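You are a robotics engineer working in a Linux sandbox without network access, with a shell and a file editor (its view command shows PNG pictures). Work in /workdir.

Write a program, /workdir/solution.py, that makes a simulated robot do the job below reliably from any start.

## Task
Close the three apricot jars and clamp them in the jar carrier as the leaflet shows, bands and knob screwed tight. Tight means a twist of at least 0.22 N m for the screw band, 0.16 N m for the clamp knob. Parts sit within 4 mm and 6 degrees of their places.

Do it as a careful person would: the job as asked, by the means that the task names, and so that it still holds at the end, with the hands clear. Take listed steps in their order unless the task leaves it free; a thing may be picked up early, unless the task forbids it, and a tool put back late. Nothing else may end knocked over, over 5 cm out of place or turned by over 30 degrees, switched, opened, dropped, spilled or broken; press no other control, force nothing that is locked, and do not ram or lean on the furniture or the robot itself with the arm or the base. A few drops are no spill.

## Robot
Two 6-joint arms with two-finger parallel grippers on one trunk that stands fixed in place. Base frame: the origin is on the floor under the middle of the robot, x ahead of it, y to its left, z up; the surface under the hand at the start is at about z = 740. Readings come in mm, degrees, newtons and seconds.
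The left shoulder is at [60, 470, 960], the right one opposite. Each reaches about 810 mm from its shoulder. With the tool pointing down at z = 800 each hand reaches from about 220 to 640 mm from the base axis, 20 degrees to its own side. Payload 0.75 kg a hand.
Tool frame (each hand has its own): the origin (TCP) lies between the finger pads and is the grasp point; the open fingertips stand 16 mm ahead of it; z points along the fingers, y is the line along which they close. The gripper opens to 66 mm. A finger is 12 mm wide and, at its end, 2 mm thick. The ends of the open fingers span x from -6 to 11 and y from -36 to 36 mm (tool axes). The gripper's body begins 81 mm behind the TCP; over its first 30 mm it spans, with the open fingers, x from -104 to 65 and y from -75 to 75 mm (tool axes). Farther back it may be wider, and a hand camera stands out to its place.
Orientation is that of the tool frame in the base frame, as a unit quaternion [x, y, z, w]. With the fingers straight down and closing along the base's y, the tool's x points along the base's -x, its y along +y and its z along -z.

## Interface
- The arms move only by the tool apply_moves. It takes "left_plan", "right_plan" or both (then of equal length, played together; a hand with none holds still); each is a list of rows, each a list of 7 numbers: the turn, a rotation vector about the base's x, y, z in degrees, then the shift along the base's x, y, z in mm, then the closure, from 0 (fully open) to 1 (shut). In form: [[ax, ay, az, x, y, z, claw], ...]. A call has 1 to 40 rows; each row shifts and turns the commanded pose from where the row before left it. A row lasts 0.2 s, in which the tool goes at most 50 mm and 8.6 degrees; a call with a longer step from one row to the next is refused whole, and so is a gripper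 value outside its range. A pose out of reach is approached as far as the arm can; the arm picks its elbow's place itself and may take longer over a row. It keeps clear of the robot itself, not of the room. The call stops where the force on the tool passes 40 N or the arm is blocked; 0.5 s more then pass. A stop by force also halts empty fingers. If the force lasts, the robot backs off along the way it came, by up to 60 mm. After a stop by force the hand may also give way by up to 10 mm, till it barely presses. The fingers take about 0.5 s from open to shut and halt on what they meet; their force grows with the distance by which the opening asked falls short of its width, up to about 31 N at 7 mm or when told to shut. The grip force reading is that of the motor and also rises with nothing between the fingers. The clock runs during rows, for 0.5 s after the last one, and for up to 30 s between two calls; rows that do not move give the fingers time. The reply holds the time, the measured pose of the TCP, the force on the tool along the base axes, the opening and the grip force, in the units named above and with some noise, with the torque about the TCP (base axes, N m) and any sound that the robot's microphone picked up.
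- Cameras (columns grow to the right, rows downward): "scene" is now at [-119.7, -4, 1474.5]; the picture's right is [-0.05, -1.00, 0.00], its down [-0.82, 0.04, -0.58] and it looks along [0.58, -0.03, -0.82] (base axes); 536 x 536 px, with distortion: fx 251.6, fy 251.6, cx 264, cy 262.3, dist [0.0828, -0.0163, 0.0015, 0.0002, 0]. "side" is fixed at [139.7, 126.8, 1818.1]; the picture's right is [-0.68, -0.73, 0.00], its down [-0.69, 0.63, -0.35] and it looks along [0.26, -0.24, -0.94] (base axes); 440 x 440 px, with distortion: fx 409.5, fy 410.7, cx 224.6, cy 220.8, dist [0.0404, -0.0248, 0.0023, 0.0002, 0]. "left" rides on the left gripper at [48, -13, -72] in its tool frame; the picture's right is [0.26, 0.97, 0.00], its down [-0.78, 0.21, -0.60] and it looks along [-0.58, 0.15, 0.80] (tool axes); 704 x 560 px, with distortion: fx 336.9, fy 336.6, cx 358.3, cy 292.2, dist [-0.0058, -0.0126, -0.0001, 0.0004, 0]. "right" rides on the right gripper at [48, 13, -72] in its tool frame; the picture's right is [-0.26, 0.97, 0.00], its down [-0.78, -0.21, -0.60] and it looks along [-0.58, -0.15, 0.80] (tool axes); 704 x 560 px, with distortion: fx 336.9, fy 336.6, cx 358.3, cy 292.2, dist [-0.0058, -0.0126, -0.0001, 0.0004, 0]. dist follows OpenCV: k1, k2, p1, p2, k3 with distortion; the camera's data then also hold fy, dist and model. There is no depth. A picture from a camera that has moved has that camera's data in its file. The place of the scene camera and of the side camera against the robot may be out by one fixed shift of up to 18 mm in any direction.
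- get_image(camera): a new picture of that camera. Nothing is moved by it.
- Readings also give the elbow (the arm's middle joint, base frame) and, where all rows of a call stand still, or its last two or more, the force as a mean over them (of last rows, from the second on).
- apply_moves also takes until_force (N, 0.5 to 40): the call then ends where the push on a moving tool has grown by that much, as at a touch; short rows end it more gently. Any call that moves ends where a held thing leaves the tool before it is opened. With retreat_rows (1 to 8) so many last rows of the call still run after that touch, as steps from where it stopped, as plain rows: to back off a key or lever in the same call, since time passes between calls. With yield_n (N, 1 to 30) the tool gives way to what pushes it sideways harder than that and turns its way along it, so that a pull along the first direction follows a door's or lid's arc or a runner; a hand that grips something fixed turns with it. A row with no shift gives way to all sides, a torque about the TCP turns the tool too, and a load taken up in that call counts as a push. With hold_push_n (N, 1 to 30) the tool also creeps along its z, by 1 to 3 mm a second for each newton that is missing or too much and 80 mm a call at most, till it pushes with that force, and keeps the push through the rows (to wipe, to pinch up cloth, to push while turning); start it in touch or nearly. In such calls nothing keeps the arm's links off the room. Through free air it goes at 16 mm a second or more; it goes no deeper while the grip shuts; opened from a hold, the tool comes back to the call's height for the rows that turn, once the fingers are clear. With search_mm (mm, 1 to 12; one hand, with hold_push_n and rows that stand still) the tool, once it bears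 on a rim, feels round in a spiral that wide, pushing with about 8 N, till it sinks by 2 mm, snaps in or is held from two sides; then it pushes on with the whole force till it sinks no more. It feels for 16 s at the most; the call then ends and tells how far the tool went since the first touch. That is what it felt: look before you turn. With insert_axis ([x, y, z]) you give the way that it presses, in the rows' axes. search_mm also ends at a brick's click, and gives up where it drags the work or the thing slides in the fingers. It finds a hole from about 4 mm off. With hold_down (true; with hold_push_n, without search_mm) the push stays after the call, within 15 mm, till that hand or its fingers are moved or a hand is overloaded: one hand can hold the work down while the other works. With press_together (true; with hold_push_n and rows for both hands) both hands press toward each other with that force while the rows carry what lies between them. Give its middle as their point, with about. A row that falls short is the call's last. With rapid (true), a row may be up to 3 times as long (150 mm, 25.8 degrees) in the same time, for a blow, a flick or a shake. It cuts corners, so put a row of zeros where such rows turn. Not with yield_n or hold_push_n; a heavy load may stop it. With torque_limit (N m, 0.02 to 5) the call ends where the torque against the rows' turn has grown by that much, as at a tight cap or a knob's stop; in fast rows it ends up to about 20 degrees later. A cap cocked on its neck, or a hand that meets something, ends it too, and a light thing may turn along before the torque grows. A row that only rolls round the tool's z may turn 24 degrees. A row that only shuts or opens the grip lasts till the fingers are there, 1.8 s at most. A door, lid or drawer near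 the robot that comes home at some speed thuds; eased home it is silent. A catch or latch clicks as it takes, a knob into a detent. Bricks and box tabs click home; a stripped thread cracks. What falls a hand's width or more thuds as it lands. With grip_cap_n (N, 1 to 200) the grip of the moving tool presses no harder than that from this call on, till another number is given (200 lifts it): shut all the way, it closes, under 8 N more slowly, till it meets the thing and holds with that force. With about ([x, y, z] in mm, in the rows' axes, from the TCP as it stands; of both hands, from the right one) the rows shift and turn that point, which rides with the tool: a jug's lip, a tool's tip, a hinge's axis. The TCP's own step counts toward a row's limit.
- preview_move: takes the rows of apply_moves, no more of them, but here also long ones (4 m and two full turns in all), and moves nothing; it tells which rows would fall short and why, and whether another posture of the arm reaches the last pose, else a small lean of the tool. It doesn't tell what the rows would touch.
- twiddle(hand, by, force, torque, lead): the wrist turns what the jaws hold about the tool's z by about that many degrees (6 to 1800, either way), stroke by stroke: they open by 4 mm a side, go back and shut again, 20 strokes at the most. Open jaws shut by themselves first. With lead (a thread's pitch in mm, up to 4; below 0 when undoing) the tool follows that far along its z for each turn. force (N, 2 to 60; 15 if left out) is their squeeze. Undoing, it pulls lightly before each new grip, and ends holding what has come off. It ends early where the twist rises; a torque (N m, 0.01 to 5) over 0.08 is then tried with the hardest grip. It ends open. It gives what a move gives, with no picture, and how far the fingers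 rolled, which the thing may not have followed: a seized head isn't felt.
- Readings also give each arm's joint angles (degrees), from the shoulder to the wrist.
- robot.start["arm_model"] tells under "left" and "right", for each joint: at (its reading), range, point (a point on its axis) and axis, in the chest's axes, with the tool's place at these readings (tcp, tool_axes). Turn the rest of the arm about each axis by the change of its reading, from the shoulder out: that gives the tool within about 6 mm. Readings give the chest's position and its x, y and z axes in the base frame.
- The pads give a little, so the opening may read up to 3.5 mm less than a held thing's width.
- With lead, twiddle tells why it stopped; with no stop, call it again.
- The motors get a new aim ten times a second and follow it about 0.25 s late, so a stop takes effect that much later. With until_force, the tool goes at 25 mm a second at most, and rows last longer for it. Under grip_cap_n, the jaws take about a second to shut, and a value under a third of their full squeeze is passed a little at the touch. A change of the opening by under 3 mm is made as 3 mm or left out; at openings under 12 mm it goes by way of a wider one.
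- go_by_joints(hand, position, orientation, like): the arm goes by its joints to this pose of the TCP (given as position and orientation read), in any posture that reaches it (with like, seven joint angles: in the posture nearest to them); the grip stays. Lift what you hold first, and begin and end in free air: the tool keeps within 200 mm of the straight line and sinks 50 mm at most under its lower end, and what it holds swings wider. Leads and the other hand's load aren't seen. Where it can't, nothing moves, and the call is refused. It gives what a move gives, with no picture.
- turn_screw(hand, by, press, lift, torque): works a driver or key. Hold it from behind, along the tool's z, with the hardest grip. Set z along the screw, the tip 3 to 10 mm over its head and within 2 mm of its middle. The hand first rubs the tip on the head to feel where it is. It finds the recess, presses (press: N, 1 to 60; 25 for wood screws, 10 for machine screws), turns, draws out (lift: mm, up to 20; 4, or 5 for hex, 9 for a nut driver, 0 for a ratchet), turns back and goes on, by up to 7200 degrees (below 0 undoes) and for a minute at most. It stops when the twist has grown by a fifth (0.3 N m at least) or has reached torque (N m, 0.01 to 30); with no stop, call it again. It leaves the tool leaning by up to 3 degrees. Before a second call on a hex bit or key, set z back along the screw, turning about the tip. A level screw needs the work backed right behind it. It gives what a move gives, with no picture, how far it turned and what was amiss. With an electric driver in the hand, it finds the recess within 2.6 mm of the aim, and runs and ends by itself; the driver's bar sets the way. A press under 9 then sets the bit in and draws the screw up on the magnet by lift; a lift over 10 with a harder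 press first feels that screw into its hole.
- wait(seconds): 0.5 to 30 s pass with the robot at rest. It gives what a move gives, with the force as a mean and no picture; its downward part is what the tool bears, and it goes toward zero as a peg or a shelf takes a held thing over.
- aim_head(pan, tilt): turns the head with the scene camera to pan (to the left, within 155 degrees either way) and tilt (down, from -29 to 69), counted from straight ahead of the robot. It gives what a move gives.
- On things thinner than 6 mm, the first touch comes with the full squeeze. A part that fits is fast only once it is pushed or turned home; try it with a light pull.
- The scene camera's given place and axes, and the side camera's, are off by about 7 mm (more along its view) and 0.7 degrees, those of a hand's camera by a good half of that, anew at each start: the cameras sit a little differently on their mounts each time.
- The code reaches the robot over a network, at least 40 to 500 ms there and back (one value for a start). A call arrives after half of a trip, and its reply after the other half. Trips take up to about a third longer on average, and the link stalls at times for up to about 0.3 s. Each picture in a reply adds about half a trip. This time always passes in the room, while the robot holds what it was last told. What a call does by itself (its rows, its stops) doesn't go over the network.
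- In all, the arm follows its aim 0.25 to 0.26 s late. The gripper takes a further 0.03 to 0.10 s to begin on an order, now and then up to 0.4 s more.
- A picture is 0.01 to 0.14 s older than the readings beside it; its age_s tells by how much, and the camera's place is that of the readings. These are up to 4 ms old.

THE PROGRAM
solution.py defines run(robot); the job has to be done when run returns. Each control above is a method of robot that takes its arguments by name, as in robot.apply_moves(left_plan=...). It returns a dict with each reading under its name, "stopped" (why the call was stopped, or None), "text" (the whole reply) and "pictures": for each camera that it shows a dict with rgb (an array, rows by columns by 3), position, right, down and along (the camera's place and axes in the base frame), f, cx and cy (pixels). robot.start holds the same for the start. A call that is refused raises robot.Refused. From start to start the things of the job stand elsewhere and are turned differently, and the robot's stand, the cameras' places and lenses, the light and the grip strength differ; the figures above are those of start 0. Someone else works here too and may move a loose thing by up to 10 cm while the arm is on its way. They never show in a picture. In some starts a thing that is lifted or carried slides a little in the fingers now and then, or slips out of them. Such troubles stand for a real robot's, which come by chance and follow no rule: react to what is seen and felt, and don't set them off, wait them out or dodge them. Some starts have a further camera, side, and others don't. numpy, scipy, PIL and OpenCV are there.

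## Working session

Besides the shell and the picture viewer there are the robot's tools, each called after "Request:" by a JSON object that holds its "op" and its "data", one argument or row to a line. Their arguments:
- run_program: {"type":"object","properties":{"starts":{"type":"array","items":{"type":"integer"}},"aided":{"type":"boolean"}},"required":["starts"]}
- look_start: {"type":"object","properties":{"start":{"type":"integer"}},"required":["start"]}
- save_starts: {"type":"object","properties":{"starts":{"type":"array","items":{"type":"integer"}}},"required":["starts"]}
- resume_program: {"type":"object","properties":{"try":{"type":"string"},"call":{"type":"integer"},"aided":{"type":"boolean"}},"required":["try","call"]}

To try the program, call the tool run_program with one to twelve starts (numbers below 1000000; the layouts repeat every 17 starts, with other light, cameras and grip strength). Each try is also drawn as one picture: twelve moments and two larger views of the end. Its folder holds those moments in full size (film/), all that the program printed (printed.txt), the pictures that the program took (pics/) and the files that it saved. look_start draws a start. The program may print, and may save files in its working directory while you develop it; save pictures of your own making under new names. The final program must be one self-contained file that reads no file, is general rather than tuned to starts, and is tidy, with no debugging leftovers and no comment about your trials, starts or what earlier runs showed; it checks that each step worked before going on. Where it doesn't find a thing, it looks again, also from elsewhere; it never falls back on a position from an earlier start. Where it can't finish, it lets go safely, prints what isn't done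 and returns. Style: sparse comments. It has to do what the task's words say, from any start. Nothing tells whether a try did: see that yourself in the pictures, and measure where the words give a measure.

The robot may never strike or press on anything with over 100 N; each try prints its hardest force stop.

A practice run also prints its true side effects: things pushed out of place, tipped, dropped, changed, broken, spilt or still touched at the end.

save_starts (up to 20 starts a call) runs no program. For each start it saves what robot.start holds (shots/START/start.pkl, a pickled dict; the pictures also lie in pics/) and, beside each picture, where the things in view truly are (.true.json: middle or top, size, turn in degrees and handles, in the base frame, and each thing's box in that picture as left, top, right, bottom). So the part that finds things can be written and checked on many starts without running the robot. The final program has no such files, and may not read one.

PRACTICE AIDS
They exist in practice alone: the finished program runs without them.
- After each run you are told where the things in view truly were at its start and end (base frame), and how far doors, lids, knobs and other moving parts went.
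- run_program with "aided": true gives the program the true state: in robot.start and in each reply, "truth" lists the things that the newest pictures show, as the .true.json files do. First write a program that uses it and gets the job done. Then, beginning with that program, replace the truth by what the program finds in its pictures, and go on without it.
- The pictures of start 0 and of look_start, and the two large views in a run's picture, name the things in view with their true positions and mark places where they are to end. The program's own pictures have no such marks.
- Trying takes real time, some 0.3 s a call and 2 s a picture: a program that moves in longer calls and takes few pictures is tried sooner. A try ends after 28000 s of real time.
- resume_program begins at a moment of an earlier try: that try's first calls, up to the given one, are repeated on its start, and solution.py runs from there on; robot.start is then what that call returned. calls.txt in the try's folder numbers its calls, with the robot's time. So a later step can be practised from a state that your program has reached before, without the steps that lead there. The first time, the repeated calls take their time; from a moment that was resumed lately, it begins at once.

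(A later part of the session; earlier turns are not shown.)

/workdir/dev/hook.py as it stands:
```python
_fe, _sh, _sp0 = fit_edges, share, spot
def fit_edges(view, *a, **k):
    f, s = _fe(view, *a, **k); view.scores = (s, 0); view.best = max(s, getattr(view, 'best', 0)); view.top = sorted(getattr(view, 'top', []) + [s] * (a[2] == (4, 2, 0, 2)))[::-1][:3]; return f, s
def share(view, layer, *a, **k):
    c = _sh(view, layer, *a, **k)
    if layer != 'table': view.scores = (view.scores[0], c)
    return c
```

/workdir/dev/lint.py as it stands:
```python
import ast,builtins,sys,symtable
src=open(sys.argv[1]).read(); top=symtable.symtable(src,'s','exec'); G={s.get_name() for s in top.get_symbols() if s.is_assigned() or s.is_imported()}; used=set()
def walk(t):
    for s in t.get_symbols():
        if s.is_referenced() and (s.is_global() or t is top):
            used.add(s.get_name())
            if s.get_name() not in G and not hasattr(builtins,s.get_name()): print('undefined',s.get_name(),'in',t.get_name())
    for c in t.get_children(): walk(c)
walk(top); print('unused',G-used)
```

Request:
{"op": "run_program", "data": {
  "starts": [4,25,26,31,22,18,19,21,23,24,28,30],
  "aided": true
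}}

```text
start 4: the program ran to its end; ended at 2004 s after 1128 calls; force stops 0; side effects: none; picture: runs/046_start4/film.png
truly, at the start (base frame, mm): jar carrier middle [517.0, -49.0, 806.0], turned -90.0 degrees; apricot jar middle [354.0, 79.0, 785.0], turned 174.0 degrees; sealing lid middle [539.0, -216.0, 746.0], turned -152.0 degrees; apricot jar middle [397.0, 437.0, 785.0], turned -177.0 degrees; sealing lid middle [266.0, -298.0, 746.0], turned -37.0 degrees; apricot jar middle [389.0, 290.0, 785.0], turned 22.0 degrees; sealing lid middle [628.0, -343.0, 746.0], turned 10.0 degrees; clamp star middle [602.0, 182.0, 748.0], turned -118.0 degrees; screw band middle [363.0, -265.0, 750.0], turned 88.0 degrees; screw band middle [334.0, -4.0, 750.0], turned -178.0 degrees; screw band middle [443.0, -279.0, 750.0], turned -67.0 degrees; clamp knob middle [552.0, -417.0, 754.0], turned -14.0 degrees
truly, at the end (base frame, mm): jar carrier middle [306.0, -3.0, 806.0], turned -90.0 degrees; apricot jar middle [281.0, -49.0, 793.0], turned 105.0 degrees; sealing lid middle [279.0, 41.0, 838.0], turned -60.0 degrees; apricot jar middle [357.0, -3.0, 793.0], turned -172.0 degrees; sealing lid middle [357.0, -3.0, 838.0], turned -77.0 degrees; apricot jar middle [279.0, 40.0, 793.0], turned -9.0 degrees; sealing lid middle [281.0, -49.0, 838.0], turned 49.0 degrees; clamp star middle [321.0, -3.0, 856.0], turned -89.0 degrees; screw band middle [279.0, 40.0, 838.0], turned -10.0 degrees; screw band middle [357.0, -3.0, 838.0], turned -60.0 degrees; screw band middle [281.0, -49.0, 838.0], turned 135.0 degrees; clamp knob middle [306.0, -3.0, 879.0], turned 22.0 degrees
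setting up the carrier: the right arm was stopped in row 7 (right hand): the held thing left the tool
setting on the star: the left arm was stopped in row 10 (left hand): the held thing left the tool
The jars are closed and clamped.

start 25: the program ran to its end; ended at 2194 s after 1125 calls; force stops 0; side effects: none; picture: runs/046_start25/film.png
truly, at the start (base frame, mm): jar carrier middle [593.0, 33.0, 806.0], turned -142.0 degrees; apricot jar middle [314.0, 398.0, 785.0], turned -154.0 degrees; sealing lid middle [428.0, -4.0, 746.0], turned 1.0 degrees; apricot jar middle [489.0, 201.0, 785.0], turned -90.0 degrees; sealing lid middle [414.0, 86.0, 746.0], turned 103.0 degrees; apricot jar middle [422.0, 407.0, 785.0], turned 135.0 degrees; sealing lid middle [400.0, -127.0, 746.0], turned 38.0 degrees; clamp star middle [641.0, 268.0, 748.0], turned -180.0 degrees; screw band middle [611.0, -371.0, 750.0], turned 139.0 degrees; screw band middle [503.0, -281.0, 750.0], turned 162.0 degrees; screw band middle [587.0, -274.0, 750.0], turned -175.0 degrees; clamp knob middle [415.0, -269.0, 754.0], turned -139.0 degrees
truly, at the end (base frame, mm): jar carrier middle [303.0, 2.0, 806.0], turned -91.0 degrees; apricot jar middle [355.0, 3.0, 793.0], turned -139.0 degrees; sealing lid middle [355.0, 3.0, 838.0], turned 51.0 degrees; apricot jar middle [277.0, -42.0, 793.0], turned -179.0 degrees; sealing lid middle [278.0, -42.0, 838.0], turned -31.0 degrees; apricot jar middle [277.0, 47.0, 793.0], turned 171.0 degrees; sealing lid middle [278.0, 47.0, 838.0], turned 109.0 degrees; clamp star middle [295.0, -11.0, 856.0], turned 150.0 degrees; screw band middle [277.0, 47.0, 838.0], turned 45.0 degrees; screw band middle [355.0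, 3.0, 838.0], turned -41.0 degrees; screw band middle [277.0, -42.0, 838.0], turned 42.0 degrees; clamp knob middle [303.0, 2.0, 879.0], turned -119.0 degrees
setting up the carrier: the carrier moved while it was measured
setting on jar 2: the left arm was stopped in row 7 (left hand): the held thing left the tool
setting on lid 2: the right arm was stopped in row 8 (right hand): the held thing left the tool
The jars are closed and clamped.

start 26: the program ran to its end; ended at 1952 s after 991 calls; force stops 0; side effects: none; picture: runs/046_start26/film.png
truly, at the start (base frame, mm): jar carrier middle [411.0, -68.0, 806.0], turned -27.0 degrees; apricot jar middle [353.0, 124.0, 785.0], turned -165.0 degrees; sealing lid middle [350.0, -298.0, 746.0], turned 171.0 degrees; apricot jar middle [479.0, 254.0, 785.0], turned -126.0 degrees; sealing lid middle [607.0, -121.0, 746.0], turned -73.0 degrees; apricot jar middle [636.0, 367.0, 785.0], turned -74.0 degrees; sealing lid middle [693.0, -230.0, 746.0], turned -155.0 degrees; clamp star middle [662.0, 127.0, 748.0], turned 89.0 degrees; screw band middle [623.0, -334.0, 750.0], turned -109.0 degrees; screw band middle [515.0, -360.0, 750.0], turned -29.0 degrees; screw band middle [626.0, -455.0, 750.0], turned 89.0 degrees; clamp knob middle [506.0, -228.0, 754.0], turned -112.0 degrees
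truly, at the end (base frame, mm): jar carrier middle [300.0, 3.0, 806.0], turned 29.0 degrees; apricot jar middle [352.0, 2.0, 793.0], turned -117.0 degrees; sealing lid middle [351.0, 2.0, 838.0], turned 141.0 degrees; apricot jar middle [275.0, 47.0, 793.0], turned -161.0 degrees; sealing lid middle [275.0, 47.0, 838.0], turned 14.0 degrees; apricot jar middle [274.0, -41.0, 793.0], turned 178.0 degrees; sealing lid middle [274.0, -42.0, 838.0], turned -111.0 degrees; clamp star middle [293.0, 17.0, 856.0], turned 28.0 degrees; screw band middle [274.0, -41.0, 838.0], turned 99.0 degrees; screw band middle [352.0, 2.0, 838.0], turned 133.0 degrees; screw band middle [275.0, 47.0, 838.0], turned 3.0 degrees; clamp knob middle [300.0, 3.0, 879.0], turned -70.0 degrees
The jars are closed and clamped.

start 31: the program ran to its end; ended at 2309 s after 1081 calls; force stops 0; side effects: none; picture: runs/046_start31/film.png
truly, at the start (base frame, mm): jar carrier middle [559.0, -11.0, 806.0], turned -103.0 degrees; apricot jar middle [391.0, -85.0, 785.0], turned -47.0 degrees; sealing lid middle [499.0, -173.0, 746.0], turned 112.0 degrees; apricot jar middle [589.0, 389.0, 785.0], turned -162.0 degrees; sealing lid middle [544.0, -261.0, 746.0], turned -89.0 degrees; apricot jar middle [320.0, 151.0, 785.0], turned 135.0 degrees; sealing lid middle [544.0, -496.0, 746.0], turned 141.0 degrees; clamp star middle [529.0, 229.0, 748.0], turned -107.0 degrees; screw band middle [692.0, -323.0, 750.0], turned -67.0 degrees; screw band middle [394.0, -326.0, 750.0], turned -10.0 degrees; screw band middle [673.0, -201.0, 750.0], turned 99.0 degrees; clamp knob middle [575.0, -200.0, 754.0], turned 83.0 degrees
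truly, at the end (base frame, mm): jar carrier middle [303.0, -2.0, 806.0], turned -90.0 degrees; apricot jar middle [277.0, 43.0, 793.0], turned 22.0 degrees; sealing lid middle [356.0, -2.0, 838.0], turned -158.0 degrees; apricot jar middle [278.0, -47.0, 793.0], turned 85.0 degrees; sealing lid middle [279.0, -47.0, 838.0], turned -54.0 degrees; apricot jar middle [355.0, -2.0, 793.0], turned -175.0 degrees; sealing lid middle [276.0, 43.0, 838.0], turned -96.0 degrees; clamp star middle [319.0, -2.0, 856.0], turned -90.0 degrees; screw band middle [277.0, 43.0, 838.0], turned -144.0 degrees; screw band middle [355.0, -2.0, 838.0], turned 142.0 degrees; screw band middle [278.0, -47.0, 838.0], turned -48.0 degrees; clamp knob middle [303.0, -2.0, 879.0], turned 101.0 degrees
setting up the carrier: the lid is not where it was
The jars are closed and clamped.

start 22: the program ran to its end; ended at 1976 s after 923 calls; force stops 0; side effects: none; picture: runs/046_start22/film.png
truly, at the start (base frame, mm): jar carrier middle [577.0, 112.0, 806.0], turned 66.0 degrees; apricot jar middle [337.0, 467.0, 785.0], turned -132.0 degrees; sealing lid middle [450.0, -72.0, 746.0], turned -22.0 degrees; apricot jar middle [367.0, 336.0, 785.0], turned 13.0 degrees; sealing lid middle [393.0, 185.0, 746.0], turned 74.0 degrees; apricot jar middle [283.0, 122.0, 785.0], turned 30.0 degrees; sealing lid middle [515.0, -342.0, 746.0], turned -110.0 degrees; clamp star middle [607.0, 500.0, 748.0], turned -122.0 degrees; screw band middle [608.0, -271.0, 750.0], turned 3.0 degrees; screw band middle [437.0, -222.0, 750.0], turned 125.0 degrees; screw band middle [287.0, -252.0, 750.0], turned -164.0 degrees; clamp knob middle [608.0, -58.0, 754.0], turned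 -127.0 degrees
truly, at the end (base frame, mm): jar carrier middle [306.0, -4.0, 806.0], turned 30.0 degrees; apricot jar middle [359.0, -4.0, 793.0], turned -130.0 degrees; sealing lid middle [280.0, -48.0, 838.0], turned 23.0 degrees; apricot jar middle [281.0, 41.0, 793.0], turned -23.0 degrees; sealing lid middle [359.0, -4.0, 838.0], turned 115.0 degrees; apricot jar middle [281.0, -48.0, 793.0], turned -31.0 degrees; sealing lid middle [282.0, 42.0, 838.0], turned -9.0 degrees; clamp star middle [298.0, -17.0, 856.0], turned 150.0 degrees; screw band middle [281.0, -48.0, 838.0], turned -136.0 degrees; screw band middle [281.0, 41.0, 838.0], turned 17.0 degrees; screw band middle [359.0, -4.0, 838.0], turned -45.0 degrees; clamp knob middle [306.0, -4.0, 879.0], turned -93.0 degrees
The jars are closed and clamped.

start 18: the program ran to its end; ended at 1719 s after 997 calls; force stops 0; side effects: none; picture: runs/046_start18/film.png
truly, at the start (base frame, mm): jar carrier middle [381.0, 81.0, 806.0], turned 179.0 degrees; apricot jar middle [601.0, 226.0, 785.0], turned 12.0 degrees; sealing lid middle [315.0, -170.0, 746.0], turned -38.0 degrees; apricot jar middle [589.0, 130.0, 785.0], turned 116.0 degrees; sealing lid middle [436.0, -132.0, 746.0], turned 67.0 degrees; apricot jar middle [313.0, 347.0, 785.0], turned -158.0 degrees; sealing lid middle [455.0, -387.0, 746.0], turned -39.0 degrees; clamp star middle [546.0, 546.0, 748.0], turned -45.0 degrees; screw band middle [564.0, 42.0, 750.0], turned 89.0 degrees; screw band middle [582.0, -99.0, 750.0], turned 81.0 degrees; screw band middle [555.0, -250.0, 750.0], turned 28.0 degrees; clamp knob middle [689.0, 196.0, 754.0], turned 178.0 degrees
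truly, at the end (base frame, mm): jar carrier middle [304.0, -4.0, 806.0], turned 150.0 degrees; apricot jar middle [278.0, 41.0, 793.0], turned -24.0 degrees; sealing lid middle [354.0, -4.0, 838.0], turned -89.0 degrees; apricot jar middle [278.0, -47.0, 793.0], turned 33.0 degrees; sealing lid middle [278.0, -47.0, 838.0], turned 85.0 degrees; apricot jar middle [355.0, -4.0, 793.0], turned -135.0 degrees; sealing lid middle [277.0, 41.0, 838.0], turned 68.0 degrees; clamp star middle [320.0, -4.0, 856.0], turned -90.0 degrees; screw band middle [278.0, -47.0, 838.0], turned 167.0 degrees; screw band middle [278.0, 41.0, 838.0], turned -31.0 degrees; screw band middle [355.0, -4.0, 838.0], turned -177.0 degrees; clamp knob middle [304.0, -4.0, 879.0], turned 151.0 degrees
The jars are closed and clamped.

start 19: the program ran to its end; ended at 1889 s after 1059 calls; force stops 0; side effects: none; picture: runs/046_start19/film.png
truly, at the start (base frame, mm): jar carrier middle [322.0, -8.0, 806.0], turned -107.0 degrees; apricot jar middle [558.0, 253.0, 785.0], turned -51.0 degrees; sealing lid middle [456.0, -439.0, 746.0], turned 53.0 degrees; apricot jar middle [416.0, 312.0, 785.0], turned -140.0 degrees; sealing lid middle [655.0, -175.0, 746.0], turned -157.0 degrees; apricot jar middle [520.0, 368.0, 785.0], turned -161.0 degrees; sealing lid middle [302.0, -317.0, 746.0], turned -44.0 degrees; clamp star middle [592.0, 21.0, 748.0], turned 115.0 degrees; screw band middle [539.0, -178.0, 750.0], turned 121.0 degrees; screw band middle [724.0, -322.0, 750.0], turned 127.0 degrees; screw band middle [457.0, -276.0, 750.0], turned -89.0 degrees; clamp knob middle [661.0, -418.0, 754.0], turned -81.0 degrees
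truly, at the end (base frame, mm): jar carrier middle [303.0, -1.0, 806.0], turned -90.0 degrees; apricot jar middle [277.0, -45.0, 793.0], turned -148.0 degrees; sealing lid middle [276.0, 43.0, 838.0], turned 172.0 degrees; apricot jar middle [355.0, -2.0, 793.0], turned -12.0 degrees; sealing lid middle [277.0, -45.0, 838.0], turned -126.0 degrees; apricot jar middle [277.0, 43.0, 793.0], turned 155.0 degrees; sealing lid middle [356.0, -2.0, 838.0], turned -82.0 degrees; clamp star middle [295.0, -14.0, 856.0], turned 149.0 degrees; screw band middle [277.0, 43.0, 838.0], turned 20.0 degrees; screw band middle [277.0, -45.0, 838.0], turned -24.0 degrees; screw band middle [355.0, -2.0, 838.0], turned 45.0 degrees; clamp knob middle [303.0, -1.0, 879.0], turned -17.0 degrees
setting on jar 1: the left arm was stopped in row 8 (left hand): the held thing left the tool
The jars are closed and clamped.

start 21: the program ran to its end; ended at 1675 s after 950 calls; force stops 0; side effects: none; picture: runs/046_start21/film.png
truly, at the start (base frame, mm): jar carrier middle [517.0, -49.0, 806.0], turned -90.0 degrees; apricot jar middle [354.0, 79.0, 785.0], turned 174.0 degrees; sealing lid middle [539.0, -216.0, 746.0], turned -152.0 degrees; apricot jar middle [397.0, 437.0, 785.0], turned -177.0 degrees; sealing lid middle [266.0, -298.0, 746.0], turned -37.0 degrees; apricot jar middle [389.0, 290.0, 785.0], turned 22.0 degrees; sealing lid middle [628.0, -343.0, 746.0], turned 10.0 degrees; clamp star middle [602.0, 182.0, 748.0], turned -118.0 degrees; screw band middle [363.0, -265.0, 750.0], turned 88.0 degrees; screw band middle [334.0, -4.0, 750.0], turned -178.0 degrees; screw band middle [443.0, -279.0, 750.0], turned -67.0 degrees;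 clamp knob middle [552.0, -417.0, 754.0], turned -14.0 degrees
truly, at the end (base frame, mm): jar carrier middle [306.0, -2.0, 806.0], turned -90.0 degrees; apricot jar middle [281.0, -46.0, 793.0], turned 105.0 degrees; sealing lid middle [280.0, 43.0, 838.0], turned -60.0 degrees; apricot jar middle [357.0, -3.0, 793.0], turned -171.0 degrees; sealing lid middle [357.0, -2.0, 838.0], turned -78.0 degrees; apricot jar middle [280.0, 42.0, 793.0], turned -10.0 degrees; sealing lid middle [281.0, -45.0, 838.0], turned 55.0 degrees; clamp star middle [298.0, -16.0, 856.0], turned 150.0 degrees; screw band middle [280.0, 42.0, 838.0], turned -9.0 degrees; screw band middle [357.0, -3.0, 838.0], turned -61.0 degrees; screw band middle [281.0, -46.0, 838.0], turned 122.0 degrees; clamp knob middle [306.0, -2.0, 879.0], turned 50.0 degrees
The jars are closed and clamped.

start 23: the program ran to its end; ended at 1926 s after 939 calls; force stops 0; side effects: none; picture: runs/046_start23/film.png
truly, at the start (base frame, mm): jar carrier middle [561.0, 22.0, 806.0], turned 5.0 degrees; apricot jar middle [366.0, -20.0, 785.0], turned 44.0 degrees; sealing lid middle [458.0, -175.0, 746.0], turned -53.0 degrees; apricot jar middle [322.0, 296.0, 785.0], turned -109.0 degrees; sealing lid middle [601.0, -405.0, 746.0], turned 178.0 degrees; apricot jar middle [323.0, 117.0, 785.0], turned 144.0 degrees; sealing lid middle [500.0, -384.0, 746.0], turned -14.0 degrees; clamp star middle [563.0, 255.0, 748.0], turned 174.0 degrees; screw band middle [455.0, -299.0, 750.0], turned 158.0 degrees; screw band middle [574.0, -334.0, 750.0], turned -1.0 degrees; screw band middle [697.0, -123.0, 750.0], turned -162.0 degrees; clamp knob middle [548.0, -189.0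, 754.0], turned 81.0 degrees
truly, at the end (base frame, mm): jar carrier middle [302.0, 3.0, 806.0], turned 31.0 degrees; apricot jar middle [353.0, 4.0, 793.0], turned -12.0 degrees; sealing lid middle [276.0, 47.0, 838.0], turned 31.0 degrees; apricot jar middle [276.0, 47.0, 793.0], turned -136.0 degrees; sealing lid middle [277.0, -42.0, 838.0], turned -97.0 degrees; apricot jar middle [276.0, -41.0, 793.0], turned 73.0 degrees; sealing lid middle [353.0, 5.0, 838.0], turned -26.0 degrees; clamp star middle [294.0, -10.0, 856.0], turned 151.0 degrees; screw band middle [353.0, 4.0, 838.0], turned -59.0 degrees; screw band middle [276.0, 47.0, 838.0], turned -91.0 degrees; screw band middle [276.0, -41.0, 838.0], turned 46.0 degrees; clamp knob middle [302.0, 3.0, 879.0], turned 125.0 degrees
The jars are closed and clamped.

start 24: the program ran to its end; ended at 1729 s after 971 calls; force stops 0; side effects: none; picture: runs/046_start24/film.png
truly, at the start (base frame, mm): jar carrier middle [373.0, 73.0, 806.0], turned -170.0 degrees; apricot jar middle [584.0, -99.0, 785.0], turned 145.0 degrees; sealing lid middle [364.0, -316.0, 746.0], turned -46.0 degrees; apricot jar middle [520.0, 427.0, 785.0], turned -141.0 degrees; sealing lid middle [505.0, -258.0, 746.0], turned 54.0 degrees; apricot jar middle [401.0, 225.0, 785.0], turned 77.0 degrees; sealing lid middle [523.0, -477.0, 746.0], turned -85.0 degrees; clamp star middle [650.0, 139.0, 748.0], turned -177.0 degrees; screw band middle [389.0, -96.0, 750.0], turned 171.0 degrees; screw band middle [636.0, -243.0, 750.0], turned 153.0 degrees; screw band middle [529.0, -386.0, 750.0], turned 160.0 degrees; clamp knob middle [315.0, -166.0, 754.0], turned 117.0 degrees
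truly, at the end (base frame, mm): jar carrier middle [308.0, -3.0, 806.0], turned 149.0 degrees; apricot jar middle [280.0, -46.0, 793.0], turned 167.0 degrees; sealing lid middle [360.0, -4.0, 838.0], turned -73.0 degrees; apricot jar middle [283.0, 42.0, 793.0], turned 164.0 degrees; sealing lid middle [281.0, -46.0, 838.0], turned 88.0 degrees; apricot jar middle [359.0, -5.0, 793.0], turned 111.0 degrees; sealing lid middle [283.0, 43.0, 838.0], turned 38.0 degrees; clamp star middle [300.0, -17.0, 856.0], turned 149.0 degrees; screw band middle [283.0, 42.0, 838.0], turned 59.0 degrees; screw band middle [280.0, -46.0, 838.0], turned -14.0 degrees; screw band middle [359.0, -5.0, 838.0], turned -36.0 degrees; clamp knob middle [308.0, -3.0, 879.0], turned 132.0 degrees
The jars are closed and clamped.

start 28: the program ran to its end; ended at 1786 s after 987 calls; force stops 0; side effects: none; picture: runs/046_start28/film.png
truly, at the start (base frame, mm): jar carrier middle [370.0, -37.0, 806.0], turned -1.0 degrees; apricot jar middle [310.0, 117.0, 785.0], turned -105.0 degrees; sealing lid middle [572.0, -172.0, 746.0], turned 144.0 degrees; apricot jar middle [450.0, 306.0, 785.0], turned 177.0 degrees; sealing lid middle [454.0, -594.0, 746.0], turned -112.0 degrees; apricot jar middle [656.0, -72.0, 785.0], turned 136.0 degrees; sealing lid middle [651.0, -184.0, 746.0], turned 66.0 degrees; clamp star middle [579.0, 114.0, 748.0], turned -152.0 degrees; screw band middle [497.0, -261.0, 750.0], turned 29.0 degrees; screw band middle [599.0, -347.0, 750.0], turned -89.0 degrees; screw band middle [670.0, -268.0, 750.0], turned -15.0 degrees; clamp knob middle [486.0, -493.0, 754.0], turned -31.0 degrees
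truly, at the end (base frame, mm): jar carrier middle [301.0, -7.0, 806.0], turned 29.0 degrees; apricot jar middle [353.0, -8.0, 793.0], turned -50.0 degrees; sealing lid middle [274.0, 37.0, 838.0], turned -127.0 degrees; apricot jar middle [275.0, 37.0, 793.0], turned 138.0 degrees; sealing lid middle [352.0, -8.0, 838.0], turned -98.0 degrees; apricot jar middle [275.0, -53.0, 793.0], turned 162.0 degrees; sealing lid middle [276.0, -53.0, 838.0], turned 100.0 degrees; clamp star middle [293.0, -22.0, 856.0], turned 150.0 degrees; screw band middle [353.0, -8.0, 838.0], turned -180.0 degrees; screw band middle [275.0, 37.0, 838.0], turned -163.0 degrees; screw band middle [275.0, -53.0, 838.0], turned -174.0 degrees; clamp knob middle [301.0, -7.0, 879.0], turned -178.0 degrees
The jars are closed and clamped.

start 30: the program ran to its end; ended at 1373 s after 810 calls; force stops 0; side effects: none; picture: runs/046_start30/film.png
truly, at the start (base frame, mm): jar carrier middle [574.0, 80.0, 806.0], turned -78.0 degrees; apricot jar middle [375.0, 134.0, 785.0], turned 30.0 degrees; sealing lid middle [426.0, 236.0, 746.0], turned -154.0 degrees; apricot jar middle [260.0, 304.0, 785.0], turned -6.0 degrees; sealing lid middle [652.0, -87.0, 746.0], turned -68.0 degrees; apricot jar middle [535.0, 578.0, 785.0], turned -50.0 degrees; sealing lid middle [690.0, -174.0, 746.0], turned 169.0 degrees; clamp star middle [647.0, 342.0, 748.0], turned -5.0 degrees; screw band middle [314.0, -294.0, 750.0], turned 20.0 degrees; screw band middle [546.0, -218.0, 750.0], turned -178.0 degrees; screw band middle [407.0, -92.0, 750.0], turned 99.0 degrees; clamp knob middle [536.0, -354.0, 754.0], turned -89.0 degrees
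truly, at the end (base frame, mm): jar carrier middle [301.0, 4.0, 806.0], turned -89.0 degrees; apricot jar middle [274.0, 48.0, 793.0], turned 18.0 degrees; sealing lid middle [353.0, 3.0, 838.0], turned -121.0 degrees; apricot jar middle [353.0, 4.0, 793.0], turned 33.0 degrees; sealing lid middle [277.0, -41.0, 838.0], turned -40.0 degrees; apricot jar middle [277.0, -42.0, 793.0], turned 179.0 degrees; sealing lid middle [273.0, 48.0, 838.0], turned -95.0 degrees; clamp star middle [647.0, 342.0, 748.0], turned -5.0 degrees; screw band middle [353.0, 4.0, 844.0], turned -14.0 degrees; screw band middle [274.0, 48.0, 844.0], turned -84.0 degrees; screw band middle [227.0, 154.0, 767.0], turned -32.0 degrees; clamp knob middle [536.0, -354.0, 754.0], turned -89.0 degrees
setting on jar 3: the fallen jar is not where it was
setting on jar 3: the fallen jar is not where it was
setting on band 2: the band does not sit in its place
setting on band 3: no band was found
setting on band 3: no band was found
setting on band 3: no band was found
setting on band 3: no band was found
setting on band 3: no band was found
setting on band 3: no band was found
Not done: setting on band 3, tightening band 1, tightening band 2, tightening band 3, setting on the star, setting on the knob, tightening the knob
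```

```bash
cd /workdir; python dev/st.py 46 | cut -c1-400 | grep -vE "^(band|lid|knob|star) (grab|pick)"; echo; grep -hE "NONE|force|short|CAP|BAD|SOUND|refused" runs/046_start*/out.txt | grep -v "left the tool" | cut -c1-150; f=runs/046_start30/out.txt; grep -E "stock" $f | head -3| cut -c1-160; grep -A16 "band 2 call" $f | head -18 | cut -c1-150
```

```text
band insp 101 xy [1.  3.5] z [-2.   0.3  3.5] tilt [0.4 1.1] e [87. 96.] c 36.0
band offer 72 xy [0.1 0.4] z [-0.9  0.1  0.2] tilt [0.2 1.1] e [ 91. 100.] c 100.0
band put_aside 13 xy [0.1 0.3] z [-0.1  0.   0.1] tilt [0.1 0.2] e [ 96. 100.] c 100.0
band touch_down 13 xy [0.  0.2] z [-0.1  0.   0.1] tilt [0.1 0.2] e [ 99. 100.] c 100.0
fallen jar grab 2 xy [0.4 0.6] z [-1.8 -1.1 -0.5] tilt [0. 0.] e [79. 79.] c 99.0
fallen jar pick 2 xy [1.3 1.8] z [0.6 0.9 1.3] tilt [1.  1.8] e [74. 78.] c 100.0
jar grab 50 xy [0.4 5.7] z [-1.6  0.3  2.9] tilt [0. 0.] e [60. 73.] c 64.0
jar insp 36 xy [0.7 1.4] z [-2.9 -1.  -0.2] tilt [0.9 1.7] e [80. 87.] c 86.0
jar offer 72 xy [0.1 1. ] z [-2.9  0.   0.2] tilt [0.1 1.1] e [78. 86.] c 100.0
jar pick 48 xy [0.7 2.1] z [-3.6  0.3  1.2] tilt [0.3 0.8] e [82. 87.] c 100.0
jar put_aside 14 xy [0.1 0.4] z [-0.6  0.   0.1] tilt [0.1 0.4] e [73. 86.] c 100.0
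jar set_on 1 xy [0.5 0.5] z [-3. -3. -3.] tilt [0.3 0.3] e [84. 84.] c 100.0
jar touch_down 14 xy [0.1 0.2] z [-0.1  0.   0.1] tilt [0.1 0.5] e [74. 86.] c 100.0
knob insp 33 xy [1.4 2.3] z [-2.1 -0.2  1.9] tilt [0.6 1.2] e [88. 98.] c 73.0
knob offer 22 xy [0.1 0.4] z [-0.3 -0.1  0.2] tilt [0.4 0.8] e [88. 95.] c 100.0
knob put_aside 5 xy [0.1 0.2] z [-0.1  0.   0. ] tilt [0.3 0.5] e [80. 88.] c 100.0
knob touch_down 5 xy [0.1 0.3] z [-0.1 -0.1  0. ] tilt [0.3 0.4] e [75. 79.] c 100.0
lid insp 72 xy [1.5 2.8] z [-4.2 -0.8  0.6] tilt [0.6 1.5] e [ 95. 100.] c 99.0
lid offer 72 xy [0.1 1.3] z [-1.   0.   0.8] tilt [0.4 2.7] e [86. 98.] c 100.0
lid put_aside 12 xy [0.2 1.3] z [-0.3 -0.1  0.3] tilt [0.3 1.1] e [ 98. 100.] c 100.0
lid touch_down 12 xy [0.2 0.6] z [-2.2 -0.1  0.2] tilt [0.2 1.3] e [ 99. 100.] c 100.0
star insp 11 xy [0.9 1.3] z [-2.2 -0.4  1. ] tilt [0.6 1.3] e [84. 88.] c 98.0
star offer 22 xy [0.2 1. ] z [-4.7 -0.1  1. ] tilt [0.4 3.2] e [84. 96.] c 100.0
star put_aside 7 xy [0.1 1.3] z [-0.8  0.   0.2] tilt [0.1 1.6] e [88. 96.] c 100.0
star touch_down 7 xy [0.2 1.6] z [-1.3 -0.1  0.2] tilt [0.2 1.5] e [79. 93.] c 100.0
sits jar 36 [0.1 0.7 1.4] [-2.9 -1.  -0.2] [0.1 0.9 1.7] [0. 0. 0.]
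sits lid 72 [0.4 1.5 2.8] [-4.2 -0.8  0.6] [0.  0.6 1.5] [0. 0. 0.]
sits band 35 [0.1 0.9 1.8] [4.  5.7 6.7] [0.1 0.3 0.6] [0. 0. 0.]
sits star 11 [0.3 0.9 1.3] [-2.2 -0.4  1. ] [0.4 0.6 1.3] [0.  0.3 1. ]
sits knob 11 [1.  1.3 2.3] [4.4 5.6 6.3] [0.2 0.5 0.7] [0. 0. 0.]
setting up the carrier 238 [(302, '21'), (379, '23')]; setting on jar 70 [(119, '26'), (130, '25')]; setting on lid 64 [(99, '30'), (107, '26')]; setting on band 64 [(125, '31'), (132, '31')]; tightening band 154 [(199, '31'), (200, '26')]; setting on the star 107 [(133, '26'), (138, '4')]; setting on the knob 85 [(129, '22'), (137, '31')]; tightening the knob 235 [(290, '19'), (300, '31')]; 

1474 #148 refused go_by_joints was refused: it found no way there; nothing moved
376 #64 NONE fallen jar shift/pick/grab [24.3  0. ]
464 #80 NONE fallen jar shift/pick/grab [28.6  0. ]
955 #152 NONE band fit/find_in_carrier/inspect [41.7  0. ]
955 #152 sits band None BAD
172 #35 NONE lid shift/pick/grab [14.  0.]
1500 #162 SOUND heard: thud
82 #26 stock b(408,-96) l(652,-95) b(543,-223) l(692,-182) b(314,-297) s(652,317) k(530,-359) l(432,229) f(573,576) j(378,127) j(266,297)
427 #78 stock l(653,-94) b(544,-223) s(650,317) l(690,-181) b(410,-95) l(431,230) k(531,-359) b(311,-296) f(572,574)
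520 #94 stock b(410,-95) l(653,-94) l(689,-180) b(544,-222) s(650,317) k(532,-359) l(430,230) b(311,-295) j(544,570)
889 #144 setting on band 2 call 524
896 #145 c fit/find_in_carrier/inspect [ 0.3  0.7 -0.2  0.   0.2 -0.1] 84
896 #145 m lid fit/inspect [ 0.4  1.4 -1.7 -0.9 -0.4  0. ] [ 98.4 100. ]
896 #145 sits lid [ 0.4  1.4 -1.7 -0.9 -0.4  0. ] 
907 #147 m band fit/pick/grab [-0.4 -0.6 -0.3 -0.   0.  -0. ] [ 99.2 100. ]
919 #148 m band pick [-0.2 -0.2  0.1 -0.4  0.1 -0. ] [100. 100.]
925 #149 c fit/put_on/offer [ 0.1 -0.  -0.3 -0.2  0.2  0.1] 86
926 #150 m band offer [-0.4  0.  -0.   0.   1.1 -0. ] [100. 100.]
928 #151 m band offer [ 0.1  0.  -0.1 -0.1 -0.3 -0. ] [100. 100.]
955 #152 c fit/find_in_carrier/inspect [ 0.2 -0.3 -0.3 -0.   0.1 -0.1] 88
955 #152 NONE band fit/find_in_carrier/inspect [41.7  0. ]
955 #152 sits band None BAD
955 #152 TROUBLE setting on band 2: the band does not sit in its place
1003 #166 found [304.7   1.4] 1 [[72.2 71.8 70.8]]
1003 #166 stock s(650,317) k(531,-359) b(544,-223)
1003 #166 setting on band 2 call 596
1019 #167 c fit/find_in_carrier/inspect [-0.2 -0.6 -0.2 -0.3  0.2 -0.5] 86
1019 #167 m lid fit/inspect [-1.1 -0.2 -1.8 -1.  -0.4  0. ] [100. 100.]
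```

```bash
cd /workdir; ls; wc -l src/*.py; cat dev/mk.sh; ls runs | tail -15
```

```text
dev
old
out.txt
pics
runs
shots
shots.pkl
solution.py
src
start0
tmp
  198 src/a_geom.py
  264 src/b_rig.py
   75 src/c_dots.py
  404 src/d_sight.py
  115 src/e_plan.py
  512 src/f_job.py
 1568 total
mk() { cat src/[a-f]_*.py "$@" > solution.py; }
res() { r=$(ls -d runs/$(printf %03d $1)_*); printf "\nRESUME = pickle.load(open('/workdir/$r/state_$2.pkl', 'rb')); RESUME['call'] = $2; RESUME['count'] = ${3:-99}\n" >> solution.py; }
mkdev() { mk dev/log.py dev/hook.py dev/wrap.py; echo "CAP = ${1:-3200}" >> solution.py; python dev/lint.py solution.py; }
043_start7
044_start0
045_start0
046_start18
046_start19
046_start21
046_start22
046_start23
046_start24
046_start25
046_start26
046_start28
046_start30
046_start31
046_start4
```

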